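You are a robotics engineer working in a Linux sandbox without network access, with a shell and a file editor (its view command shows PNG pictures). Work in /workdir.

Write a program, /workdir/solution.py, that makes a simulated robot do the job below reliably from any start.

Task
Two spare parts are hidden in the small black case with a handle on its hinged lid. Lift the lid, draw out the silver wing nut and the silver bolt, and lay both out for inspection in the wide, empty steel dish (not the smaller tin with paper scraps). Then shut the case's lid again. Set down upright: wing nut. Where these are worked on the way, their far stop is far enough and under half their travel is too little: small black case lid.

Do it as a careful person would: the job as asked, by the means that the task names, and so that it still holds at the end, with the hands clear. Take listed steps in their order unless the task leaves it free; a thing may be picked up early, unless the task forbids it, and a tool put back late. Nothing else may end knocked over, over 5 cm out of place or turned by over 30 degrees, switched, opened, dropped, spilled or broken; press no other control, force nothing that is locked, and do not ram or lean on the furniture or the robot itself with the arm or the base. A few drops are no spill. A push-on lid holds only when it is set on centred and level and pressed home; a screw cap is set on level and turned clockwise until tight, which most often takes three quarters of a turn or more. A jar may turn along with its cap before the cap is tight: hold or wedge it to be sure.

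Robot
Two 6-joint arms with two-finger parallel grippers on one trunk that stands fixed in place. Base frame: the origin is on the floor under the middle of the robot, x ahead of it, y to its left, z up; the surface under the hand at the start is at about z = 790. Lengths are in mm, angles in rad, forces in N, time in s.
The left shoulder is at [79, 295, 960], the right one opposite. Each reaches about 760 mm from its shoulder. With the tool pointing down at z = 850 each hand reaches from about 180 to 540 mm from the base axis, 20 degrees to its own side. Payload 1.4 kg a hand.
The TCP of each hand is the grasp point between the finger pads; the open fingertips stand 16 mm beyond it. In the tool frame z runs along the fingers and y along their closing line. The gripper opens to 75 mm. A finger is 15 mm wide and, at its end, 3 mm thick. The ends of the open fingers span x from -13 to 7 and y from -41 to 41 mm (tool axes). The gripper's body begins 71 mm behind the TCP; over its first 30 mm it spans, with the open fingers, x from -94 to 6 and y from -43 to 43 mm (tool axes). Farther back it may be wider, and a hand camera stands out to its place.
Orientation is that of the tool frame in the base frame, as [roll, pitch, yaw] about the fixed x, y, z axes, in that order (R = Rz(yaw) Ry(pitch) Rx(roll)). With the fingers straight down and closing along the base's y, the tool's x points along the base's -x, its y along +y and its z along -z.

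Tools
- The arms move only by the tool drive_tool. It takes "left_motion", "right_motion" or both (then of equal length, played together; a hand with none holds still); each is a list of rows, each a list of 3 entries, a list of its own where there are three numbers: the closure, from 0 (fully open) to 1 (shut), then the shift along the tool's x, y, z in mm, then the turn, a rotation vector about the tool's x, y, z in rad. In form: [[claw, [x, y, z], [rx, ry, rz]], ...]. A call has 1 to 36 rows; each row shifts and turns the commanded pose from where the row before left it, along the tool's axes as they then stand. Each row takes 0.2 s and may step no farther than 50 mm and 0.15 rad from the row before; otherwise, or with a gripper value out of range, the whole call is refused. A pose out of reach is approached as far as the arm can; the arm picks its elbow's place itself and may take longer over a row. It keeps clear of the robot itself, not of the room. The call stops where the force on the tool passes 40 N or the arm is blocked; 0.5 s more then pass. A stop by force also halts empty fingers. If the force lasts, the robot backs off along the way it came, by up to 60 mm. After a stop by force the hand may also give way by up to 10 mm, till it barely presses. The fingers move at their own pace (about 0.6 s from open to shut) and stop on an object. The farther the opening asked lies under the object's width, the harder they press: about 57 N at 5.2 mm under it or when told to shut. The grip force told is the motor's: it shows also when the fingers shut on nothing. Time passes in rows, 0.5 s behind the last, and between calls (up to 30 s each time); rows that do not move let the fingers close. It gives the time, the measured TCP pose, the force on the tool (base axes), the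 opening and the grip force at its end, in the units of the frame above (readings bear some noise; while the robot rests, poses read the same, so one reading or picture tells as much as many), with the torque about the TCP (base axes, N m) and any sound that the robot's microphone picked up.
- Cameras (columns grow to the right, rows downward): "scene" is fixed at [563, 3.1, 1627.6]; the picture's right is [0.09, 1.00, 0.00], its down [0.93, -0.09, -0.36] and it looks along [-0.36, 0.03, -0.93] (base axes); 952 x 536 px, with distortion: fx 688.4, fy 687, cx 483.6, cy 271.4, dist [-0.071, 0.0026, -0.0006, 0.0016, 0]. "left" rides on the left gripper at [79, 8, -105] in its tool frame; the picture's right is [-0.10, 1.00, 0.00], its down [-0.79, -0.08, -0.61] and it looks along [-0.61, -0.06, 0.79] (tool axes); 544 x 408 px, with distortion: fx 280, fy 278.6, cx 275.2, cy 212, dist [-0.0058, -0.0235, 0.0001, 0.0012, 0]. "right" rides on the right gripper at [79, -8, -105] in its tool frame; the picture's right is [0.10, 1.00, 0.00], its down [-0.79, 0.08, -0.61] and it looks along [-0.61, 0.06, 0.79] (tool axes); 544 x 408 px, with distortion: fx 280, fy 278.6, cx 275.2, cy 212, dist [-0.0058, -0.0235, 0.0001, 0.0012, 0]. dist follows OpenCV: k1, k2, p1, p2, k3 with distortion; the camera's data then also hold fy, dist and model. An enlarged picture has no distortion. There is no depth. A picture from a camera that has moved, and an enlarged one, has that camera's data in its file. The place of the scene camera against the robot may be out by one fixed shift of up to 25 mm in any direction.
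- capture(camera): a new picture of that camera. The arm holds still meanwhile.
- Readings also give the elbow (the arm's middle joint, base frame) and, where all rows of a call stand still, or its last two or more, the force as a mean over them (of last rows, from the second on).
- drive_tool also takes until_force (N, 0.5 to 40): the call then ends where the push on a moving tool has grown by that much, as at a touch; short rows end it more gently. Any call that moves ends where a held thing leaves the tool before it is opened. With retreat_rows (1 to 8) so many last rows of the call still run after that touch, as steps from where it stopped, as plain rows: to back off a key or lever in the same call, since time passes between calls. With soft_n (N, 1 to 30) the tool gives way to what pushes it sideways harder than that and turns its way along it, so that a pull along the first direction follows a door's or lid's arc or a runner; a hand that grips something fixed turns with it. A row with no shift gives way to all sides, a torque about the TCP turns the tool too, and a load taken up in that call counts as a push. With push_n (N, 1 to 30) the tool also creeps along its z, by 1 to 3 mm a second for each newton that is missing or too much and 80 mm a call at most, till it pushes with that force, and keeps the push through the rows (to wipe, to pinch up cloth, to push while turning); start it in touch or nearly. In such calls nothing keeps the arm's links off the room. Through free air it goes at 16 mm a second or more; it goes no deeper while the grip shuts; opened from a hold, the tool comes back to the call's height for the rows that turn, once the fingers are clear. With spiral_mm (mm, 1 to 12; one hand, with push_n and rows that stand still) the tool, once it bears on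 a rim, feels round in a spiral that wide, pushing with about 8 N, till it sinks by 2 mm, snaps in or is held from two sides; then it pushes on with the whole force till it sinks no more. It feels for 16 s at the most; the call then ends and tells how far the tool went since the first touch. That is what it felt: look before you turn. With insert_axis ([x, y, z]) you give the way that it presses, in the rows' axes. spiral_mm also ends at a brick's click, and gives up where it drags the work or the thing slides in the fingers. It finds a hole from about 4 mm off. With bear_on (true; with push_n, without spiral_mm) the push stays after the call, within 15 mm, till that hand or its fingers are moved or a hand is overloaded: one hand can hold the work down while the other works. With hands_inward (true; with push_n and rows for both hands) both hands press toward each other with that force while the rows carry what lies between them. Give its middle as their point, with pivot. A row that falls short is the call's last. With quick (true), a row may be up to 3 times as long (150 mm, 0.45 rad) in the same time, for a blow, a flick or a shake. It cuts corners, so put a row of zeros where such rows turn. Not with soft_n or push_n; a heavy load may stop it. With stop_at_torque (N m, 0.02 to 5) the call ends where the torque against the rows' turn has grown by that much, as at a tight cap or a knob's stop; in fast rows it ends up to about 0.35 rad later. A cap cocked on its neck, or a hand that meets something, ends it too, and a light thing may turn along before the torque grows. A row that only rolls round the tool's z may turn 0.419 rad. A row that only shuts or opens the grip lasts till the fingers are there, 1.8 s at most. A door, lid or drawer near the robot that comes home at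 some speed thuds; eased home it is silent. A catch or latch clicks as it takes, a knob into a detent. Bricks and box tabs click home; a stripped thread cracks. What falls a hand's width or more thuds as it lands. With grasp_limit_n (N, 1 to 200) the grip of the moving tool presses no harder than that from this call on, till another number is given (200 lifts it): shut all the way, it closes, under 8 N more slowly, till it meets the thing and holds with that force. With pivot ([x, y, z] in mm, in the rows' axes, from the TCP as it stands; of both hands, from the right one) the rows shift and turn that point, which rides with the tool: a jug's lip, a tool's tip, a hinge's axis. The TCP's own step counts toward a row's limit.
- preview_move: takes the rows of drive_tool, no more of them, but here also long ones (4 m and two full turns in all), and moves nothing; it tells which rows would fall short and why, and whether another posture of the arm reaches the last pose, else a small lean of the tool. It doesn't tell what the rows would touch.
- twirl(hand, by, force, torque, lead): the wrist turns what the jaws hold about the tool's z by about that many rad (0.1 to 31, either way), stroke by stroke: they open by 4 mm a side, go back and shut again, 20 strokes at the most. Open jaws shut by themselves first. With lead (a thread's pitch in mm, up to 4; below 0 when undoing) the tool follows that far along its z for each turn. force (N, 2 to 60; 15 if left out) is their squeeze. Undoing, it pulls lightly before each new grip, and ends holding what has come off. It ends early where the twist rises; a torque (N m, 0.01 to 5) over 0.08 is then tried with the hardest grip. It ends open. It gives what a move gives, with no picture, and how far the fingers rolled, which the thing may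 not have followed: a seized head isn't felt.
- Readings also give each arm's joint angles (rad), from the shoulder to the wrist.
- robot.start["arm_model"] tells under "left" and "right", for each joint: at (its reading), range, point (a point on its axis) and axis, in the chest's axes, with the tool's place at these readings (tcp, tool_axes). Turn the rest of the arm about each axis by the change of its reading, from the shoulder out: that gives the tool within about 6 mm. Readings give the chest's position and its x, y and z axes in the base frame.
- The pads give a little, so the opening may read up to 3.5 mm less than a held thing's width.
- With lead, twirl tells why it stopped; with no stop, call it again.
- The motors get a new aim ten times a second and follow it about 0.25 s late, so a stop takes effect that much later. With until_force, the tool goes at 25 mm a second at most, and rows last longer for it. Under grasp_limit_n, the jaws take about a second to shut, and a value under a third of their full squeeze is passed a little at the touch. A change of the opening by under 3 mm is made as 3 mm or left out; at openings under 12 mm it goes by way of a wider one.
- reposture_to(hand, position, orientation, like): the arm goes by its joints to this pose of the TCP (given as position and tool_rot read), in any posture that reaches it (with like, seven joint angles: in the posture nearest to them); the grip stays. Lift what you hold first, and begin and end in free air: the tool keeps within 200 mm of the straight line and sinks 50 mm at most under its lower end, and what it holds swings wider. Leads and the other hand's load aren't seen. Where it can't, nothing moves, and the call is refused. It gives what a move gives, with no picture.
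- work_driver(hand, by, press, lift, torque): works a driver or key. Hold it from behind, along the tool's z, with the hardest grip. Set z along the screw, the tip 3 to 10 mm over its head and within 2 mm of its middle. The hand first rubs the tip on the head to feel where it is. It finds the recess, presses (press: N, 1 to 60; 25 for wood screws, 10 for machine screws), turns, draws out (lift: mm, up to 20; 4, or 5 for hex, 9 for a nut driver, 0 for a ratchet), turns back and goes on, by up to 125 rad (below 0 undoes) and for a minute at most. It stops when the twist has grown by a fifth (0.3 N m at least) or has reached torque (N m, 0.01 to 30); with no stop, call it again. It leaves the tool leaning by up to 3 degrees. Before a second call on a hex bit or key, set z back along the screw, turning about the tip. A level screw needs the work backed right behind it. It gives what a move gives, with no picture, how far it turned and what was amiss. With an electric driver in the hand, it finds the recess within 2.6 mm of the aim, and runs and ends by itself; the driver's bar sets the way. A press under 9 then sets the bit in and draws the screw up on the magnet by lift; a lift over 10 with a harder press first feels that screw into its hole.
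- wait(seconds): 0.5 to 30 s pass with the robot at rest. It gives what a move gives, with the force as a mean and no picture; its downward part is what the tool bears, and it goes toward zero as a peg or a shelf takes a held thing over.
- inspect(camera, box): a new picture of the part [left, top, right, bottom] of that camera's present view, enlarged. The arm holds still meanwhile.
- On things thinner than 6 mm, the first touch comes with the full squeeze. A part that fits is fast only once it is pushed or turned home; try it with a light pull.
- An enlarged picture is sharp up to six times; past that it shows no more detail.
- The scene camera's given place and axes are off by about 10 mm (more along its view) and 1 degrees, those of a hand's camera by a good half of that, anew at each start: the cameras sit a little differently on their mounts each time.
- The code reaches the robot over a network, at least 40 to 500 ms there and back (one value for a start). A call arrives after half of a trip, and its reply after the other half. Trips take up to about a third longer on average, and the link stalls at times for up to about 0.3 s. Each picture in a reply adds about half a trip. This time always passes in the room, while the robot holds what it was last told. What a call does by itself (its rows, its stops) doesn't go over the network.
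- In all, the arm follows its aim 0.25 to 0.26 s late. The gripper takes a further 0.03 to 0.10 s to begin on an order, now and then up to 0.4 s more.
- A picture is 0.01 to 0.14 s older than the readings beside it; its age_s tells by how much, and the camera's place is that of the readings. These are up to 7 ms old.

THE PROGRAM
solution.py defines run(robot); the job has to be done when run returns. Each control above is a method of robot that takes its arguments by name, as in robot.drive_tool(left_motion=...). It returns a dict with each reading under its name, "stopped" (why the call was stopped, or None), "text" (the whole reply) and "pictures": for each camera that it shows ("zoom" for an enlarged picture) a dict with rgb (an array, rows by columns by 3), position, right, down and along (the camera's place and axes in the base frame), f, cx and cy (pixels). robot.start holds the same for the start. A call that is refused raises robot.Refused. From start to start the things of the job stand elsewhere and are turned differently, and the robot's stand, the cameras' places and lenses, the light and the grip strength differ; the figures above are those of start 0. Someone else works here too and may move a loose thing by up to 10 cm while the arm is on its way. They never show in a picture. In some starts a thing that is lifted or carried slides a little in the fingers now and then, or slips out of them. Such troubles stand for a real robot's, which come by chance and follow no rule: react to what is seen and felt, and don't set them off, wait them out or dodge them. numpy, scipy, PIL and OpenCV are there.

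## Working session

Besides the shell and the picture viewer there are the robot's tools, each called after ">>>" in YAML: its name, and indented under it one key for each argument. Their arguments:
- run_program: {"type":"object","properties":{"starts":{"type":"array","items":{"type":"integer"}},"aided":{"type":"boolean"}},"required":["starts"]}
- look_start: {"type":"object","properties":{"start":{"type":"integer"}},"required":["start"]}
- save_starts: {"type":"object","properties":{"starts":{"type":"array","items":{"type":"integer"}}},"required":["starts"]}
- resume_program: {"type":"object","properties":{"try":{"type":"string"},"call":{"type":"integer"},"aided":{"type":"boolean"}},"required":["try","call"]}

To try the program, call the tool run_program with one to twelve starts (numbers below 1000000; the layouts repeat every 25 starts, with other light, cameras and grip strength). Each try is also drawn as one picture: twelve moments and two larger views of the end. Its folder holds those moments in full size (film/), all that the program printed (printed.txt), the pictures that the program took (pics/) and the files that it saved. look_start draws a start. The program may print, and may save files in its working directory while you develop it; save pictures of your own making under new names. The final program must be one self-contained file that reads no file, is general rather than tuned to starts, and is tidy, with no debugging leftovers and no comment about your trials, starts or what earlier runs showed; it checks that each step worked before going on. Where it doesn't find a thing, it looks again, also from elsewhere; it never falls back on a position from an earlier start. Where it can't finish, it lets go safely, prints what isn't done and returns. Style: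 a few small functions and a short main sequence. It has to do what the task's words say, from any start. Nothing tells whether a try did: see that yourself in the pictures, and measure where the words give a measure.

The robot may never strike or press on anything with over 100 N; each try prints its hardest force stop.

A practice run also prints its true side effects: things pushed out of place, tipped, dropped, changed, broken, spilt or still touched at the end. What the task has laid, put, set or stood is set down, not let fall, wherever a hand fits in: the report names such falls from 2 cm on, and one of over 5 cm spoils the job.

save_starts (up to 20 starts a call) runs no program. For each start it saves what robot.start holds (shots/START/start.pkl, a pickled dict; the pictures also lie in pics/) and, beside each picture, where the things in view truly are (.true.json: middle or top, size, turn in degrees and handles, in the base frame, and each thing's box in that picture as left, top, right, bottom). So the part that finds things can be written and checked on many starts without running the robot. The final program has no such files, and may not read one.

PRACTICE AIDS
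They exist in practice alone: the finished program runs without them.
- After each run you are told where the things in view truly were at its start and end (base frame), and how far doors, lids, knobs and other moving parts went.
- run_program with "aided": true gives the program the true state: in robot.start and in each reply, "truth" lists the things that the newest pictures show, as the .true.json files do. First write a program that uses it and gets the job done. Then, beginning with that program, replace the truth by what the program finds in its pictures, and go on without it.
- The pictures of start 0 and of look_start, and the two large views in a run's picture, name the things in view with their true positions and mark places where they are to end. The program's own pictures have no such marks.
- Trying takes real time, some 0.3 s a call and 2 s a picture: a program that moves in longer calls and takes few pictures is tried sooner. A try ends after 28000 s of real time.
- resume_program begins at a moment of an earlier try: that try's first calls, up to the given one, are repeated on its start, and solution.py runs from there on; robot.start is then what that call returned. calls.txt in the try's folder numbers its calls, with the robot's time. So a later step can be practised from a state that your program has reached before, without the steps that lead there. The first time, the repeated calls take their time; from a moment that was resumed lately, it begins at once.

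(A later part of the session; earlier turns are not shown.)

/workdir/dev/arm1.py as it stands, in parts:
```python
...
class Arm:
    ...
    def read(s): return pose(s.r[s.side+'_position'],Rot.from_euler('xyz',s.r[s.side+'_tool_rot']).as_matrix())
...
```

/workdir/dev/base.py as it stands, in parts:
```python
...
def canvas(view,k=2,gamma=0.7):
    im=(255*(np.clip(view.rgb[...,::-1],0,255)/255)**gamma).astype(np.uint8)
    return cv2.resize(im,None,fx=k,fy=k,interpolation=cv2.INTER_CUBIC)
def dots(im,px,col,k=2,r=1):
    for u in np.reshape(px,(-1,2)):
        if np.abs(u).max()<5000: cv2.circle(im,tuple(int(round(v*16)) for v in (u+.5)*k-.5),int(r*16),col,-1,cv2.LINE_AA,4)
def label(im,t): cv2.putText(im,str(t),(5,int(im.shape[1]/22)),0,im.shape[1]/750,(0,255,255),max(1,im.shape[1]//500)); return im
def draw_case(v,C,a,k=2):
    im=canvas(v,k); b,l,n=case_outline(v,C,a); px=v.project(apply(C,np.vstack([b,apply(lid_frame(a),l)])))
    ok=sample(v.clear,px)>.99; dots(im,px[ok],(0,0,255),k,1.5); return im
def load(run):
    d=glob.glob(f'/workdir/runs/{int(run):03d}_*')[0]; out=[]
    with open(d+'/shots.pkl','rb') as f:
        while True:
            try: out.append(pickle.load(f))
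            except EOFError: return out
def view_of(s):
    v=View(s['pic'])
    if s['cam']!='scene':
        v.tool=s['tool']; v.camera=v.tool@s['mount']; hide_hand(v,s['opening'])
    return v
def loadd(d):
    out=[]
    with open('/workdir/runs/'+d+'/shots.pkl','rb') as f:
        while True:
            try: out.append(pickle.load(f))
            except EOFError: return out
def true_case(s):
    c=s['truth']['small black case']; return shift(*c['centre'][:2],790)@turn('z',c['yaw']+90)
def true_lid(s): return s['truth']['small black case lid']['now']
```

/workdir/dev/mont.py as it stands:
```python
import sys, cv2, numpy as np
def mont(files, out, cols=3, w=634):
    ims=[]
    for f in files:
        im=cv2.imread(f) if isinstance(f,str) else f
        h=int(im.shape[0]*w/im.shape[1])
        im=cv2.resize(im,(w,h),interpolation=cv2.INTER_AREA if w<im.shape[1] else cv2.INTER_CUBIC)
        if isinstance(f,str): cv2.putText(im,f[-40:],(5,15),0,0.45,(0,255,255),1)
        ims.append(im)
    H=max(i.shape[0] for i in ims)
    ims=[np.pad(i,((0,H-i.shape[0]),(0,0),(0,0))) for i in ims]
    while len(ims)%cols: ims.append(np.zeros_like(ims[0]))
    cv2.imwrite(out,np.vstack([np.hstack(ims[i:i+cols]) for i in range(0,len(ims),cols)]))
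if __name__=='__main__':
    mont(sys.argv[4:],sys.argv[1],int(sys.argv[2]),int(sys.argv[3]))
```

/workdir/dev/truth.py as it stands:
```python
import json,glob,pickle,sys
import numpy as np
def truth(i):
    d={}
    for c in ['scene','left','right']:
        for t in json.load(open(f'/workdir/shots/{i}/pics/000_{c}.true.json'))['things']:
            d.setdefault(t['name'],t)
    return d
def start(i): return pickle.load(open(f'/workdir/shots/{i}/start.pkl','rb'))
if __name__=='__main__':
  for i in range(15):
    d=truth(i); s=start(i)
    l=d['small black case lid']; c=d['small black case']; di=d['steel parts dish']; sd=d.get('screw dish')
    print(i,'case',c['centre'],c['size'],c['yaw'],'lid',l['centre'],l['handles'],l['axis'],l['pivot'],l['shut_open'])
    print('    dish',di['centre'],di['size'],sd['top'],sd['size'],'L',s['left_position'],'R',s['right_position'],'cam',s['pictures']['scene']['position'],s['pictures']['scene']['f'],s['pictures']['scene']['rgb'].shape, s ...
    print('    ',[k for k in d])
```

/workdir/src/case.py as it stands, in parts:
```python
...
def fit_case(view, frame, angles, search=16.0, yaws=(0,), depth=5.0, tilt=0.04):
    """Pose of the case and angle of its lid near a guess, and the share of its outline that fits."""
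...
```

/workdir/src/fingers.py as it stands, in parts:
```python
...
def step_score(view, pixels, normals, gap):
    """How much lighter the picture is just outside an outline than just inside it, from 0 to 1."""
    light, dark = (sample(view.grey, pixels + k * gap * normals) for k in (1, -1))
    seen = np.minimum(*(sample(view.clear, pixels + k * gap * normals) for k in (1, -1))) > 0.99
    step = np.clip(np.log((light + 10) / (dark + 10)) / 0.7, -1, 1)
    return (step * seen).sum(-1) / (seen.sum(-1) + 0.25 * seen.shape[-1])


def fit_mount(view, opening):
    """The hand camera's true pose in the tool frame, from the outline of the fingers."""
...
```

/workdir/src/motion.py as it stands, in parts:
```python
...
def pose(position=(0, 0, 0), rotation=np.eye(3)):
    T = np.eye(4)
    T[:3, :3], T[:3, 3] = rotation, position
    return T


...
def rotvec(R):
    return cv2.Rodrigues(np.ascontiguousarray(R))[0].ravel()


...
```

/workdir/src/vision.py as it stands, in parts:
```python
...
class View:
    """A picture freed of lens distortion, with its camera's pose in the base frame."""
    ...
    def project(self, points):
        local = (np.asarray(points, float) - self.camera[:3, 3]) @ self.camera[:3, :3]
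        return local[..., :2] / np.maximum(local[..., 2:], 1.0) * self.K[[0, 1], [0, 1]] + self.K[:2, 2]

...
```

>>> run_program:
  starts: [6,14]
  aided: true

```text
start 6: the program ran to its end; ended at 65 s after 52 calls; force stops 0; side effects: none; picture: runs/009_start6/film.png
truly, at the start (base frame, mm): small black case lid middle [451.0, 100.0, 835.0], turned to -0.0 degrees (shut 0.0, open 100.0); screw dish top [455.0, -247.0, 804.0], turned 173.0 degrees; small black case middle [450.0, 100.0, 808.0], turned -90.0 degrees; steel parts dish middle [455.0, -247.0, 811.0], turned 173.0 degrees; batch card middle [615.0, 40.0, 791.0], turned -87.0 degrees; short white plate middle [615.0, 330.0, 795.0], turned 1.0 degrees; liner paper wad middle [610.0, -241.0, 801.0]; scrap tin middle [630.0, -250.0, 820.0], turned -90.0 degrees
truly, at the end (base frame, mm): small black case lid middle [449.0, 99.0, 835.0], turned to -0.0 degrees (shut 0.0, open 100.0); screw dish top [455.0, -247.0, 804.0], turned 173.0 degrees; bolt middle [449.0, 129.0, 803.0], turned -90.0 degrees; small black case middle [449.0, 99.0, 808.0], turned -90.0 degrees; batch card middle [615.0, 40.0, 791.0], turned -87.0 degrees; short white plate middle [615.0, 330.0, 795.0], turned 1.0 degrees; rubber stamp middle [760.0, 80.0, 829.0], turned -90.0 degrees; ink pad middle [760.0, -20.0, 798.0], turned -90.0 degrees; steel parts dish middle [455.0, -247.0, 811.0], turned 173.0 degrees; tampon bundle middle [814.0, 184.0, 849.0], turned 50.0 degrees; liner paper wad middle [610.0, -241.0, 801.0]; scrap tin middle [630.0, -250.0, 820.0], turned -90.0 degrees; copper lid middle [840.0, 190.0, 928.0], turned -78.0 degrees; liner paper wad middle [649.0, -243.0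, 799.0]; clear jar middle [840.0, 190.0, 861.0], turned -78.0 degrees; liner paper wad middle [628.0, -270.0, 803.0]
truly, parts that move: small black case lid turns from 0 (shut) to 100 (open) degrees: -0 at the start, -0 to 100 on the way, -0 at the end
scene 1.0 [440.8  85.1 770. ] rot [-0.8  0.5  0.5]
top share 0.98 lid 0.0 true -0.0 hand true-read [-3.7  0.2 -3.8] [-0.8  0.2  1.8] case [450.0, 100.0, 808.0] -90.0 lag [-3.   3.2  2.9]
before handle share 1.00 lid 0.0 true -0.0 hand true-read [-2.3  1.2 -5.9] [-1.3  0.3  0.5] case [450.0, 100.0, 808.0] -90.0 lag [ 0.7  0.7 -3.4]
at handle share 1.00 lid -0.0 true -0.0 hand true-read [-1.6  0.6 -5.3] [-1.7  0.4 -0.1] case [450.0, 100.0, 808.0] -90.0 lag [-4.8  1.3  0.9]
caged share 0.92 lid 76.1 true 75.9 hand true-read [-3.5  0.5 -5.3] [-1.9  0.7  1.2] case [450.0, 100.0, 808.0] -90.0 lag [-1.9 -1.3  4.2]
withdrawn share 0.95 lid 75.0 true 75.9 hand true-read [-3.9  3.9 -6. ] [-3.1  0.2  1.3] case [450.0, 100.0, 808.0] -90.0 lag [-0.2  1.2 -5.9]
ajar share 0.90 lid 77.0 true 75.9 hand true-read [-2.4  2.1 -4.1] [-2.1  0.9  0.9] case [450.0, 100.0, 808.0] -90.0 lag [ 1.  -1.4 -5.4]
edge share 0.92 lid 77.4 true 75.9 hand true-read [-2.3  0.2 -3.7] [-2.3  1.2  0.6] case [450.0, 100.0, 808.0] -90.0 lag [-1.7 -2.4  6.1]
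pushed share 0.89 lid 103.6 true 100.0 hand true-read [-4.8  0.3 -4.3] [-2.  -0.4  0.6] case [452.0, 100.0, 810.0] -90.0 lag [-3.8 -1.1  2.7]
open share 0.94 lid 101.4 true 100.0 hand true-read [-2.6  2.4 -3.7] [-2.   0.5  1.1] case [451.0, 100.0, 808.0] -90.0 lag [ 1.4  2.5 -3. ]
wing nut [  0. -35.  14.] -90.0 [38.0, 12.0, 19.0]
bolt [ 0. 30. 13.] -90.0 [58.0, 20.0, 17.0]
before edge share 0.99 lid 101.8 true 100.0 hand true-read [-1.  -0.1 -3.3] [-2.   1.4  0.6] case [451.0, 100.0, 808.0] -90.0 lag [-1.8 -2.4  4.4]
pulled share 0.45 lid 15.4 true 76.3 hand true-read [ 5.9  1.4 -3.1] [-1.8  1.1  0.6] case [451.0, 100.0, 808.0] -90.0 lag [ 1.6  1.5 -4.7]
ajar again share 0.88 lid 15.1 true 75.8 hand true-read [-3.   4.5  9.7] [-2.9 -0.6  0.8] case [451.0, 100.0, 808.0] -90.0 lag [ 0.7  1.7 -7.2]
caged again share 0.87 lid -0.3 true 73.2 hand true-read [-2.9  2.4 10.1] [-2.3 -0.4  1.1] case [451.0, 100.0, 808.0] -90.0 lag [ 0.3 -0.2  3.4]
: 75.0
right_gripper_force: 0.0
right_joint angles: [-0.67, -0.122, 0.0, 1.904, 1.367, 1.571, -0.663]
right_elbow: [50.0, -291.8, 1222.0]
left joints allow a turn about the tool's z of: [0.873, -3.142]
chest position: [0.1, -0.2, 960.1]
chest axes: [[1.0, 0.0, 0.0], [0.0, 1.0, 0.0], [0.0, 0.0, 1.0]]
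shut share 1.00 lid 3.2 true -0.0 hand true-read [ 1.8  0.1 -2.4] [-1.9  3.5  1.1] case [449.0, 99.0, 808.0] -90.0 lag [-2.7  0.4  3.9]

start 14: the program ran to its end; ended at 67 s after 52 calls; force stops 0; side effects: none; picture: runs/009_start14/film.png
truly, at the start (base frame, mm): small black case lid middle [351.0, 100.0, 835.0], turned to -0.0 degrees (shut 0.0, open 100.0); screw dish top [321.0, -88.0, 804.0], turned -120.0 degrees; steel parts dish middle [321.0, -88.0, 811.0], turned -120.0 degrees; small black case middle [350.0, 100.0, 808.0], turned -90.0 degrees; batch card middle [515.0, 40.0, 791.0], turned -87.0 degrees; short white plate middle [515.0, 330.0, 795.0], turned 1.0 degrees; liner paper wad middle [510.0, -241.0, 801.0]; scrap tin middle [530.0, -250.0, 820.0], turned -90.0 degrees; liner paper wad middle [528.0, -270.0, 803.0]; liner paper wad middle [549.0, -243.0, 799.0]; rubber stamp middle [660.0, 80.0, 829.0], turned -90.0 degrees; ink pad middle [660.0, -20.0, 798.0], turned -90.0 degrees
truly, at the end (base frame, mm): small black case lid middle [353.0, 100.0, 835.0], turned to -0.0 degrees (shut 0.0, open 100.0); screw dish top [321.0, -88.0, 804.0], turned -120.0 degrees; bolt middle [352.0, 130.0, 803.0], turned -90.0 degrees; small black case middle [352.0, 100.0, 808.0], turned -90.0 degrees; steel parts dish middle [321.0, -88.0, 811.0], turned -120.0 degrees; batch card middle [515.0, 40.0, 791.0], turned -87.0 degrees; short white plate middle [515.0, 330.0, 795.0], turned 1.0 degrees; rubber stamp middle [660.0, 80.0, 829.0], turned -90.0 degrees; ink pad middle [660.0, -20.0, 798.0], turned -90.0 degrees; tampon bundle middle [714.0, 184.0, 849.0], turned 50.0 degrees; liner paper wad middle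 [510.0, -241.0, 801.0]; scrap tin middle [530.0, -250.0, 820.0], turned -90.0 degrees; copper lid middle [740.0, 190.0, 928.0], turned -78.0 degrees; liner paper wad middle [528.0, -270.0, 803.0]; liner paper wad middle [549.0, -243.0, 799.0]; clear jar middle [740.0, 190.0, 861.0], turned -78.0 degrees
truly, parts that move: small black case lid turns from 0 (shut) to 100 (open) degrees: -0 at the start, -0 to 100 on the way, -0 at the end
scene 1.0 [359.4  69.2 796.5] rot [-0.1 -0.1  0.9]
top share 1.00 lid 0.0 true -0.0 hand true-read [ 0.5 -4.7  0. ] [ 0.4 -1.5 -2.8] case [350.0, 100.0, 808.0] -90.0 lag [-2.4  2.3  2.1]
before handle share 1.00 lid -0.0 true -0.0 hand true-read [-0.3 -2.9  1.1] [ 0.8 -1.3 -3. ] case [350.0, 100.0, 808.0] -90.0 lag [ 0.5 -0.6 -0.8]
at handle share 0.97 lid 0.0 true -0.0 hand true-read [-1.  -4.6  2.1] [ 1.  -1.3 -3.1] case [350.0, 100.0, 808.0] -90.0 lag [-0.3 -1.4  3.7]
caged share 0.86 lid -3.7 true 73.3 hand true-read [ 0.7 -3.2  5.7] [-0.6 -0.7 -2.7] case [350.0, 100.0, 808.0] -90.0 lag [-1.9  0.6  1.9]
withdrawn share 0.95 lid 73.4 true 73.5 hand true-read [-1.2 -3.9  0.3] [-0.1 -1.8 -2.8] case [352.0, 100.0, 808.0] -90.0 lag [ 0.7  1.4 -3.6]
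ajar share 0.82 lid 75.6 true 73.5 hand true-read [ 2.1 -5.1  2.2] [ 0.6 -0.8 -3.3] case [352.0, 100.0, 808.0] -90.0 lag [ 2.4 -1.3 -1. ]
edge share 0.76 lid 76.1 true 73.5 hand true-read [ 1.6 -5.8  2.3] [ 0.6 -0.4 -3.4] case [352.0, 100.0, 808.0] -90.0 lag [-0.2 -2.8  3.7]
pushed share 0.92 lid 102.9 true 100.0 hand true-read [-3.1 -7.2  2.3] [ 1.  -3.  -3.5] case [353.0, 100.0, 810.0] -90.0 lag [-3.7  0.1  0.9]
open share 0.92 lid 102.6 true 100.0 hand true-read [ 2.5 -5.   2.4] [ 0.6 -0.4 -3.4] case [352.0, 100.0, 808.0] -90.0 lag [ 1.1  0.9 -1.9]
wing nut [  0. -35.  14.] -90.0 [38.0, 12.0, 19.0]
bolt [ 0. 30. 13.] -90.0 [58.0, 20.0, 17.0]
before edge share 0.98 lid 102.1 true 100.0 hand true-read [ 1.9 -6.   2. ] [ 0.8 -0.6 -3.5] case [352.0, 100.0, 808.0] -90.0 lag [-4.7 -0.4 -0.8]
pulled share 0.93 lid 77.2 true 74.7 hand true-read [ 2.7 -4.8  2. ] [ 0.7 -0.3 -3.4] case [352.0, 100.0, 808.0] -90.0 lag [ 0.1  0.7 -2.6]
ajar again share 0.95 lid 76.5 true 74.7 hand true-read [ 1.5 -4.8  2.1] [ 0.5 -0.8 -3.3] case [352.0, 100.0, 808.0] -90.0 lag [-0.3  2.1 -5.4]
caged again share 0.87 lid -3.9 true 74.4 hand true-read [ 1.5 -3.   5.2] [-0.7 -0.3 -2.8] case [352.0, 100.0, 808.0] -90.0 lag [ 0.2 -0.1  4.6]
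gripper_force: 0.0
right_joint angles: [-0.695, -0.134, 0.0, 1.911, 1.361, 1.569, -0.695]
right_elbow: [47.9, -290.2, 1221.9]
left joints allow a turn about the tool's z of: [1.222, -2.967]
chest position: [0.2, -0.1, 959.8]
chest axes: [[1.0, 0.0, 0.0], [0.0, 1.0, 0.0], [0.0, 0.0, 1.0]]
heard: thud
shut share 0.99 lid 1.6 true -0.0 hand true-read [ 0.7 -6.2  1.1] [ 0.6 -1.1 -3.6] case [352.0, 100.0, 808.0] -90.0 lag [-2.   0.6  0.2]
```

```bash
cd /workdir && python3 - <<'EOF'
s=open('src/fingers.py').read()
s=s.replace('''    """How much lighter the picture is just outside an outline than just inside it, from 0 to 1."""''','''    """Evidence for an outline: how much of it is lighter just outside than just inside."""''')
s=s.replace("    return (step * seen).sum(-1) / (seen.sum(-1) + 0.25 * seen.shape[-1])","    return ((step - 0.25) * seen).sum(-1)")
open('src/fingers.py','w').write(s)
EOF
cd dev; cat > t.py <<'EOF'
from base import *
for i in range(15):
  for side in ('left','right'):
    s=start(i); v=View(s['pictures'][side]); v.tool=pose(s[side+'_position'],Rot.from_euler('xyz',s[side+'_tool_rot']).as_matrix()); M,sh=fit_mount(v,s[side+'_opening']); print(round(sh,2),end=' ')
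print()
ims=[]
for d in ('009_start6','009_start14'):
  for i,s in enumerate(loadd(d)):
    if s['cam']!='left' or s['pic']['f']>1000: continue
    v=view_of(s); C,a,sh=fit_case(v,true_case(s),range(0,110,5),16); tt=true_case(s)@inv(C)@v.tool
    print(i,s['tag'],'%.2f'%sh,'lid %.1f'%(a),true_lid(s),tt[:3,3]-v.tool[:3,3],np.degrees(rotvec(tt[:3,:3]@v.tool[:3,:3].T)))
    if s['tag'] in('ajar','open','pulled','caged again','ajar again'): ims.append(label(draw_case(v,C,a),f'{i} {s["tag"]}'))
mont(ims,'m.png',4,480)
EOF
python3 t.py
```

```text
0.89 0.86 0.98 0.92 0.81 0.86 0.98 0.92 0.96 0.88 0.94 0.87 0.89 0.94 0.86 0.87 0.97 0.97 0.99 0.87 0.95 0.94 0.89 0.89 0.96 0.87 0.94 0.96 0.98 0.88 
2 top 0.97 lid 0.4 -0.0 [-3.24  0.24 -3.37] [-0.85  0.46  1.81]
3 before handle 0.94 lid 1.4 -0.0 [-4.46 -1.65 -3.5 ] [0.22 0.33 1.76]
4 at handle 0.94 lid 1.7 -0.0 [-5.22 -0.99 -2.11] [0.22 0.23 1.05]
5 caged 0.92 lid 75.0 75.9 [-4.23  0.67 -3.78] [-1.95 -0.07  1.18]
6 withdrawn 0.94 lid 74.5 75.9 [-4.81  3.91 -5.04] [-3.01 -0.24  1.23]
7 ajar 0.89 lid 77.1 75.9 [-2.53  1.85 -3.67] [-1.95  0.82  0.92]
8 edge 0.93 lid 76.8 75.9 [-3.12 -0.02 -3.89] [-2.18  0.75  0.64]
9 pushed 0.93 lid 103.2 100.0 [-5.64  0.31 -3.18] [-1.82 -1.02  0.55]
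10 open 0.93 lid 101.5 100.0 [-2.54  2.39 -3.65] [-1.95  0.54  1.08]
11 open 0.66 lid 100.3 100.0 [-2.19  1.18 -5.77] [-1.83  0.95  1.07]
15 before edge 0.99 lid 101.7 100.0 [-1.47 -0.08 -3.01] [-1.99  1.19  0.56]
16 pulled 0.85 lid 10.9 76.3 [-4.3   1.99 11.26] [-0.98 -1.89  0.67]
17 ajar again 0.94 lid 77.0 75.8 [-2.52  2.4  -3.76] [-2.17  0.62  0.74]
18 caged again 0.93 lid 71.6 73.2 [-4.46  0.82 -2.85] [-1.96 -0.52  0.93]
19 shut 1.00 lid 0.9 -0.0 [-1.03 -0.08 -4.2 ] [-1.81  1.52  1.06]
2 top 1.00 lid 5.3 -0.0 [ 6.97 -5.14  3.22] [ 0.36  2.39 -2.8 ]
3 before handle 1.00 lid 0.1 -0.0 [ 1.37 -2.75  1.8 ] [ 0.74 -0.39 -3.09]
4 at handle 0.97 lid -0.7 -0.0 [ 0.83 -4.62  1.53] [ 0.88 -0.19 -3.19]
5 caged 0.94 lid 75.5 73.3 [-0.28 -6.45 -2.5 ] [ 0.48 -0.61 -3.42]
6 withdrawn 0.90 lid 75.0 73.5 [ 1.19 -3.62 -2.14] [-0.07 -0.5  -2.85]
7 ajar 0.82 lid 76.0 73.5 [ 3.04 -5.03  2.11] [ 0.58 -0.31 -3.31]
8 edge 0.75 lid 76.5 73.5 [ 2.29 -5.83  2.19] [ 0.63  0.01 -3.37]
9 pushed 0.93 lid 103.0 100.0 [-3.02 -7.25  2.14] [ 0.94 -2.91 -3.49]
10 open 0.91 lid 102.5 100.0 [ 2.46 -4.97  2.34] [ 0.64 -0.48 -3.43]
11 open 0.71 lid 102.6 100.0 [ 4.53 -7.2   1.09] [ 1.1   1.1  -3.47]
15 before edge 0.98 lid 102.1 100.0 [ 2.08 -6.01  1.99] [ 0.83 -0.51 -3.48]
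16 pulled 0.92 lid 77.3 74.7 [ 2.82 -4.84  1.98] [ 0.71 -0.15 -3.35]
17 ajar again 0.96 lid 77.3 74.7 [ 3.06 -4.86  2.26] [ 0.47 -0.13 -3.31]
18 caged again 0.89 lid 76.0 74.4 [-0.04 -6.84 -2.17] [ 0.66 -0.64 -3.65]
19 shut 0.99 lid 2.0 -0.0 [ 1.36 -6.2   1.49] [ 0.62 -0.69 -3.59]
```

View /workdir/dev/m.png

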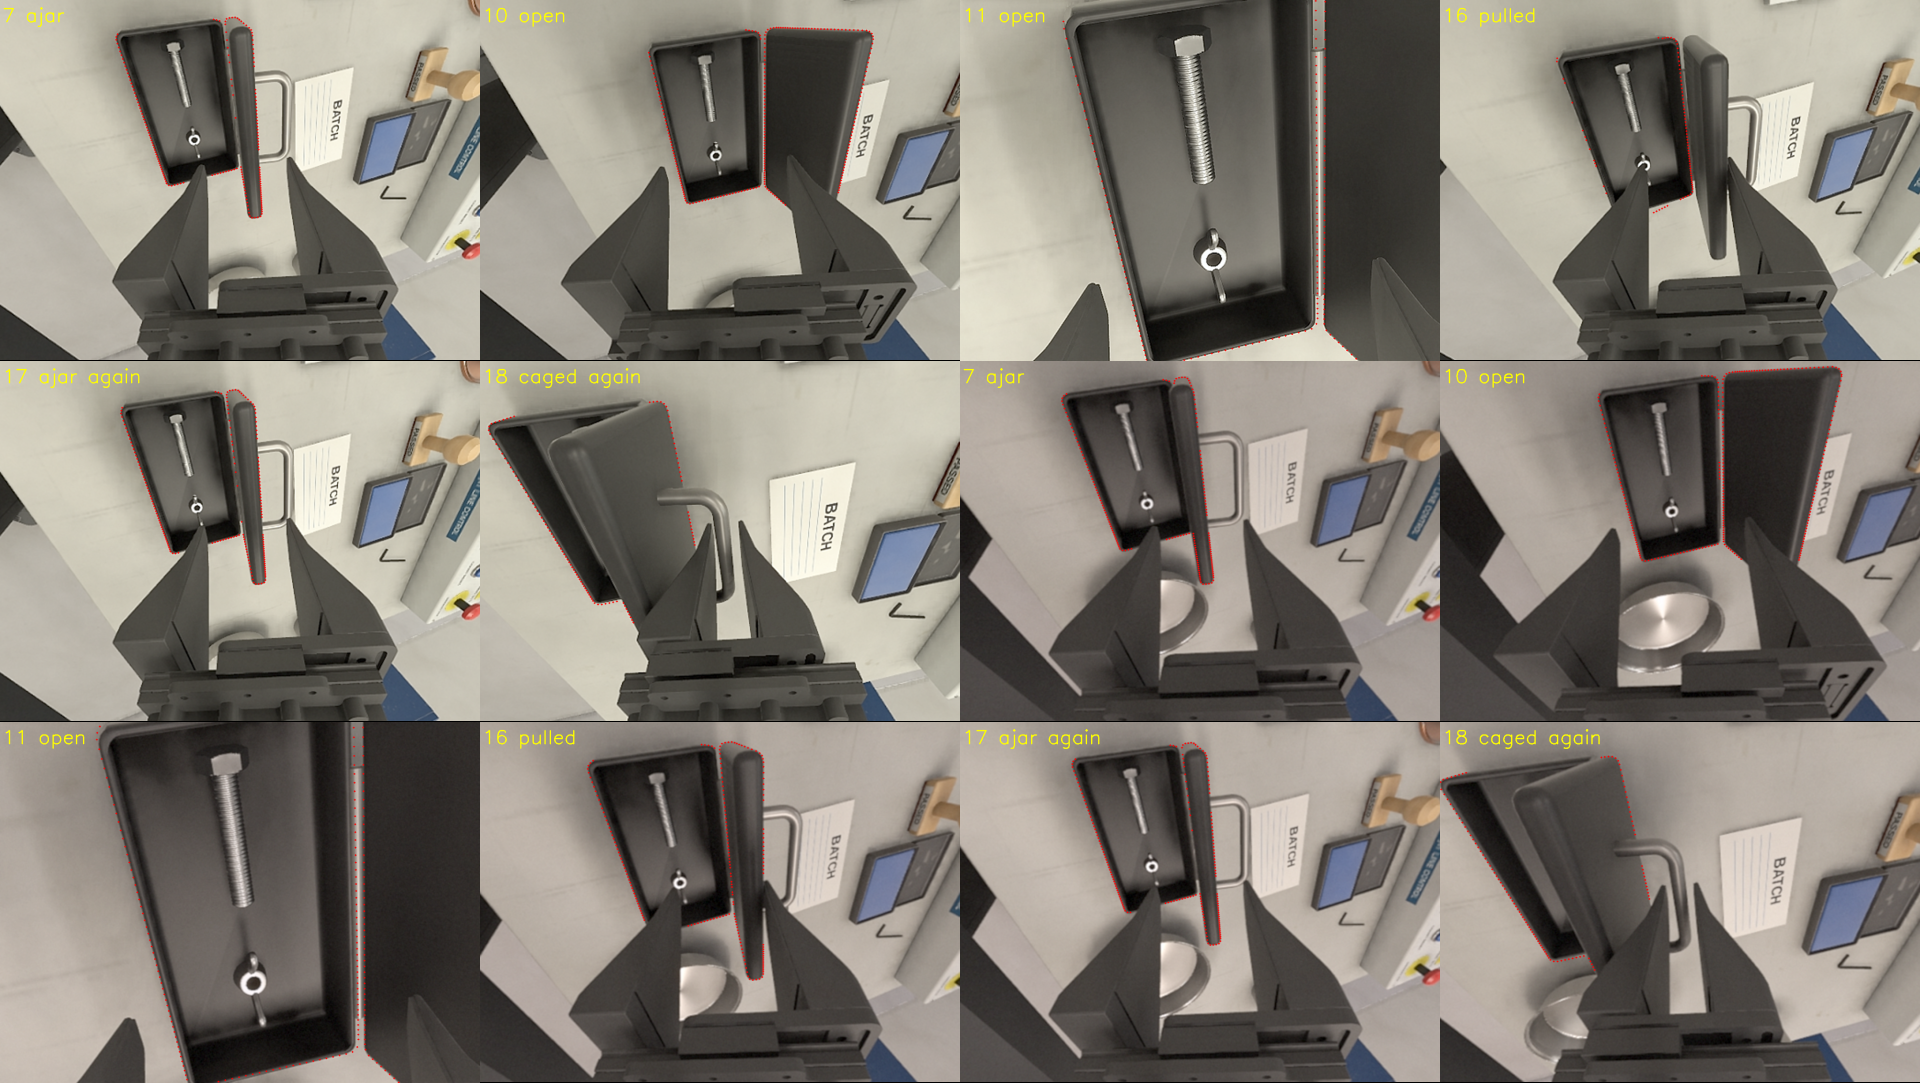

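```bash
cd /workdir/dev; cat > t.py <<'EOF'
from base import *
ims=[]
for d in ('008_start1','009_start6','009_start14'):
    S=loadd(d)
    for s in (S[1],S[0]):
        v=view_of(s); c=np.array(s['truth']['steel parts dish']['centre']); k=4 if s['cam']!='scene' else 7
        im=canvas(v,k,1); a=np.linspace(0,2*np.pi,30); 
        for r,z,col in ((75,832,(0,0,255)),(60,793,(0,255,0))): dots(im,v.project(np.c_[c[0]+r*np.cos(a),c[1]+r*np.sin(a),z+0*a]),col,k,2)
        u=(v.project(c)*k).astype(int); im=np.pad(im,((500,500),(500,500),(0,0))); ims.append(im[u[1]:u[1]+1000,u[0]:u[0]+1000])
mont(ims[::2]+ims[1::2],'m.png',3,640)
EOF
python3 t.py
```

```text
(no output)
```

View /workdir/dev/m.png

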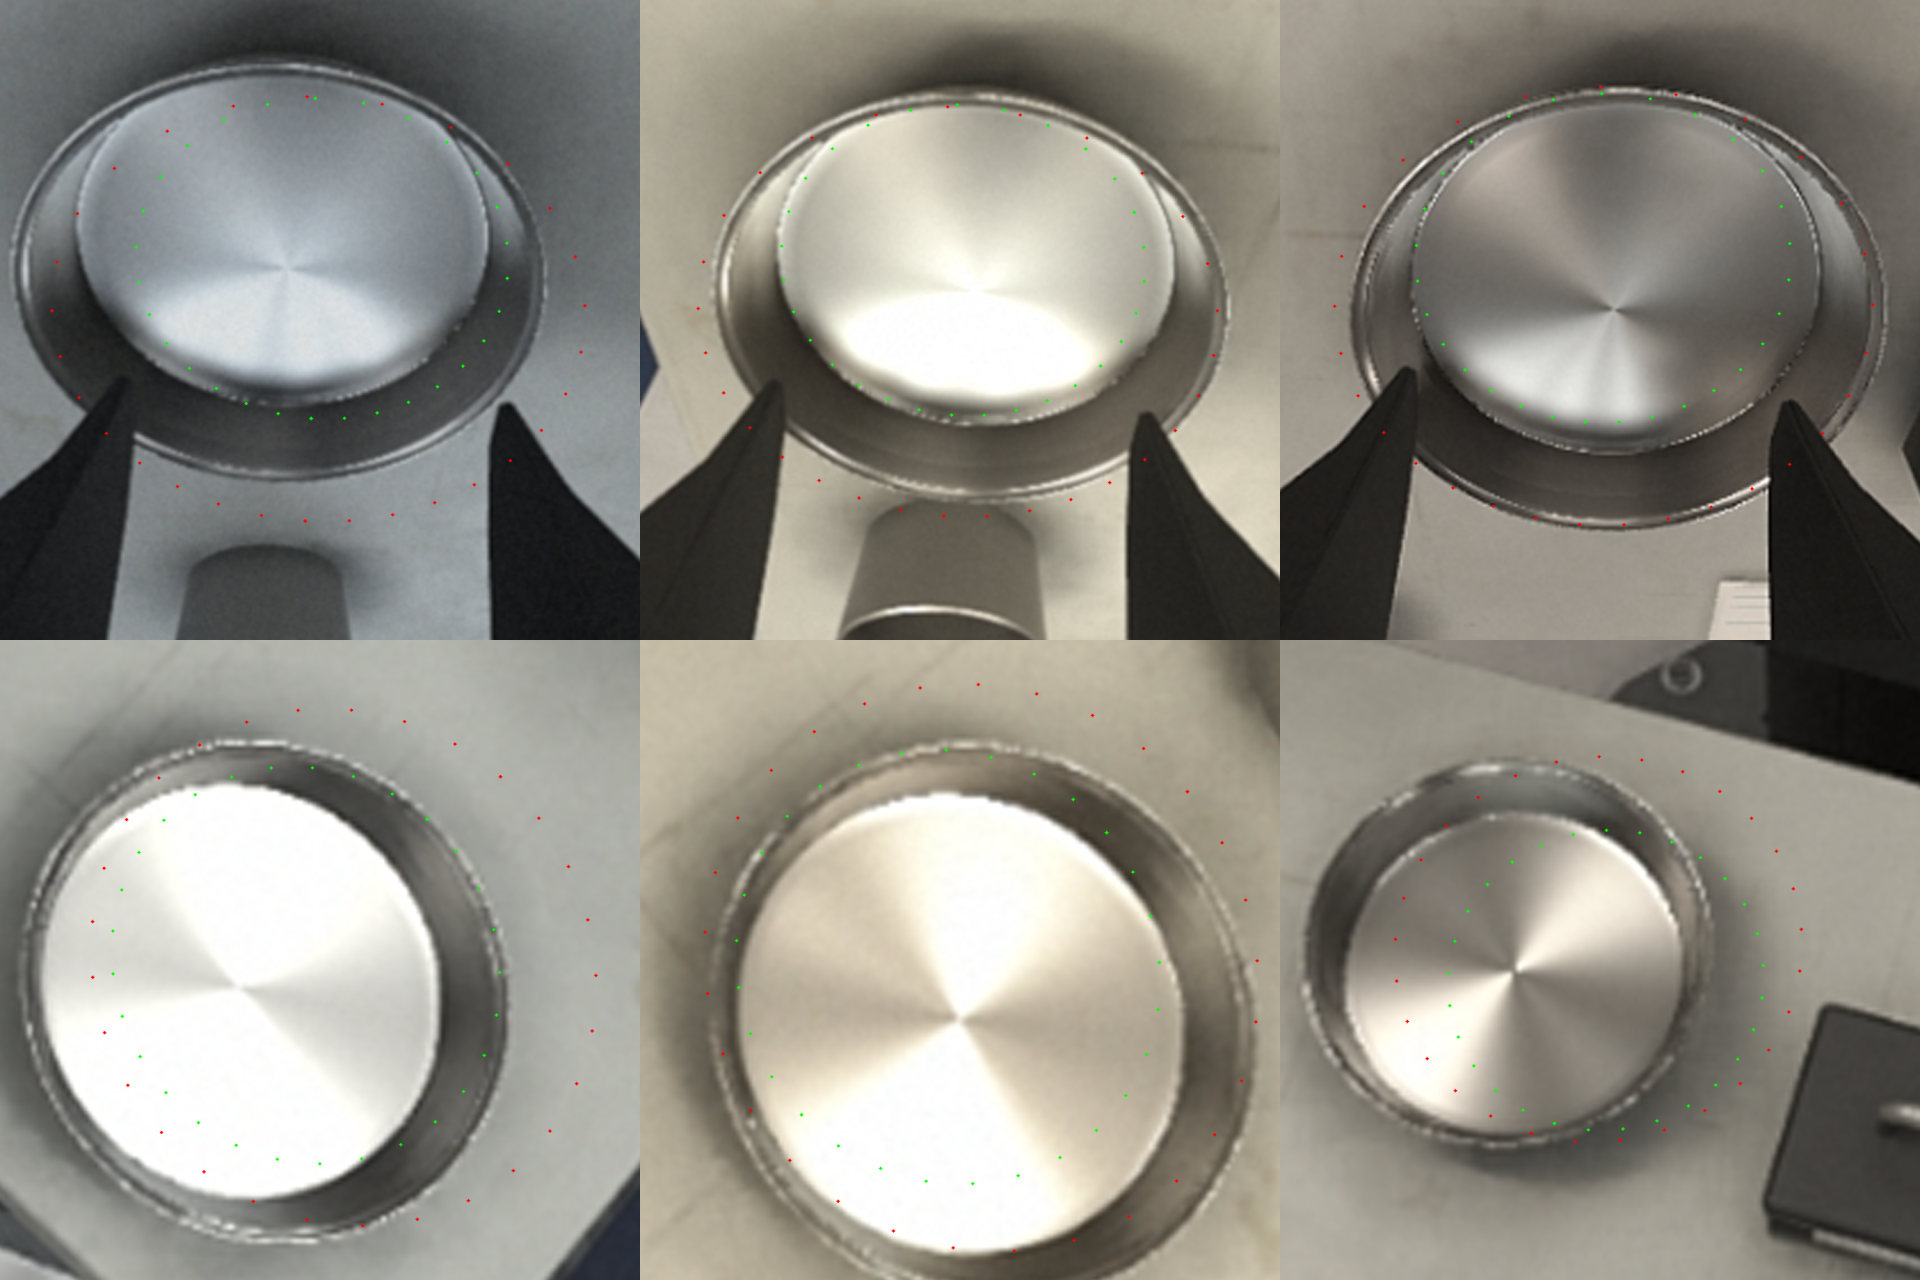

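```bash
cd /workdir/dev; cat > t.py <<'EOF'
from base import *
S=pickle.load(open('../runs/007_start0/shots.pkl','rb'))
ims=[canvas(View(S[i]['pic']),1,0.6) for i in (22,30,34,23,31,35)]
for d in ('009_start6','009_start14'):
    ims+=[canvas(View(s['pic']),1,0.6) for s in loadd(d) if s['tag'] in('wing nut','bolt')]
mont([ims[i] for i in (0,1,2,6,8,9,3,4,5)],'m.png',3,640)
print(loadd('009_start6')[13]['truth']['wing nut'],loadd('009_start6')[13]['truth']['bolt'])
EOF
python3 t.py
```

```text
{'name': 'wing nut', 'centre': [451.0, 65.0, 804.0], 'size': [38.0, 12.0, 19.0], 'yaw': -90.0, 'tilt': 0, 'foot_top_z': [794.0, 813.0]} {'name': 'bolt', 'centre': [451.0, 130.0, 803.0], 'size': [58.0, 20.0, 17.0], 'yaw': -90.0, 'tilt': 0, 'foot_top_z': [794.0, 811.0]}
```

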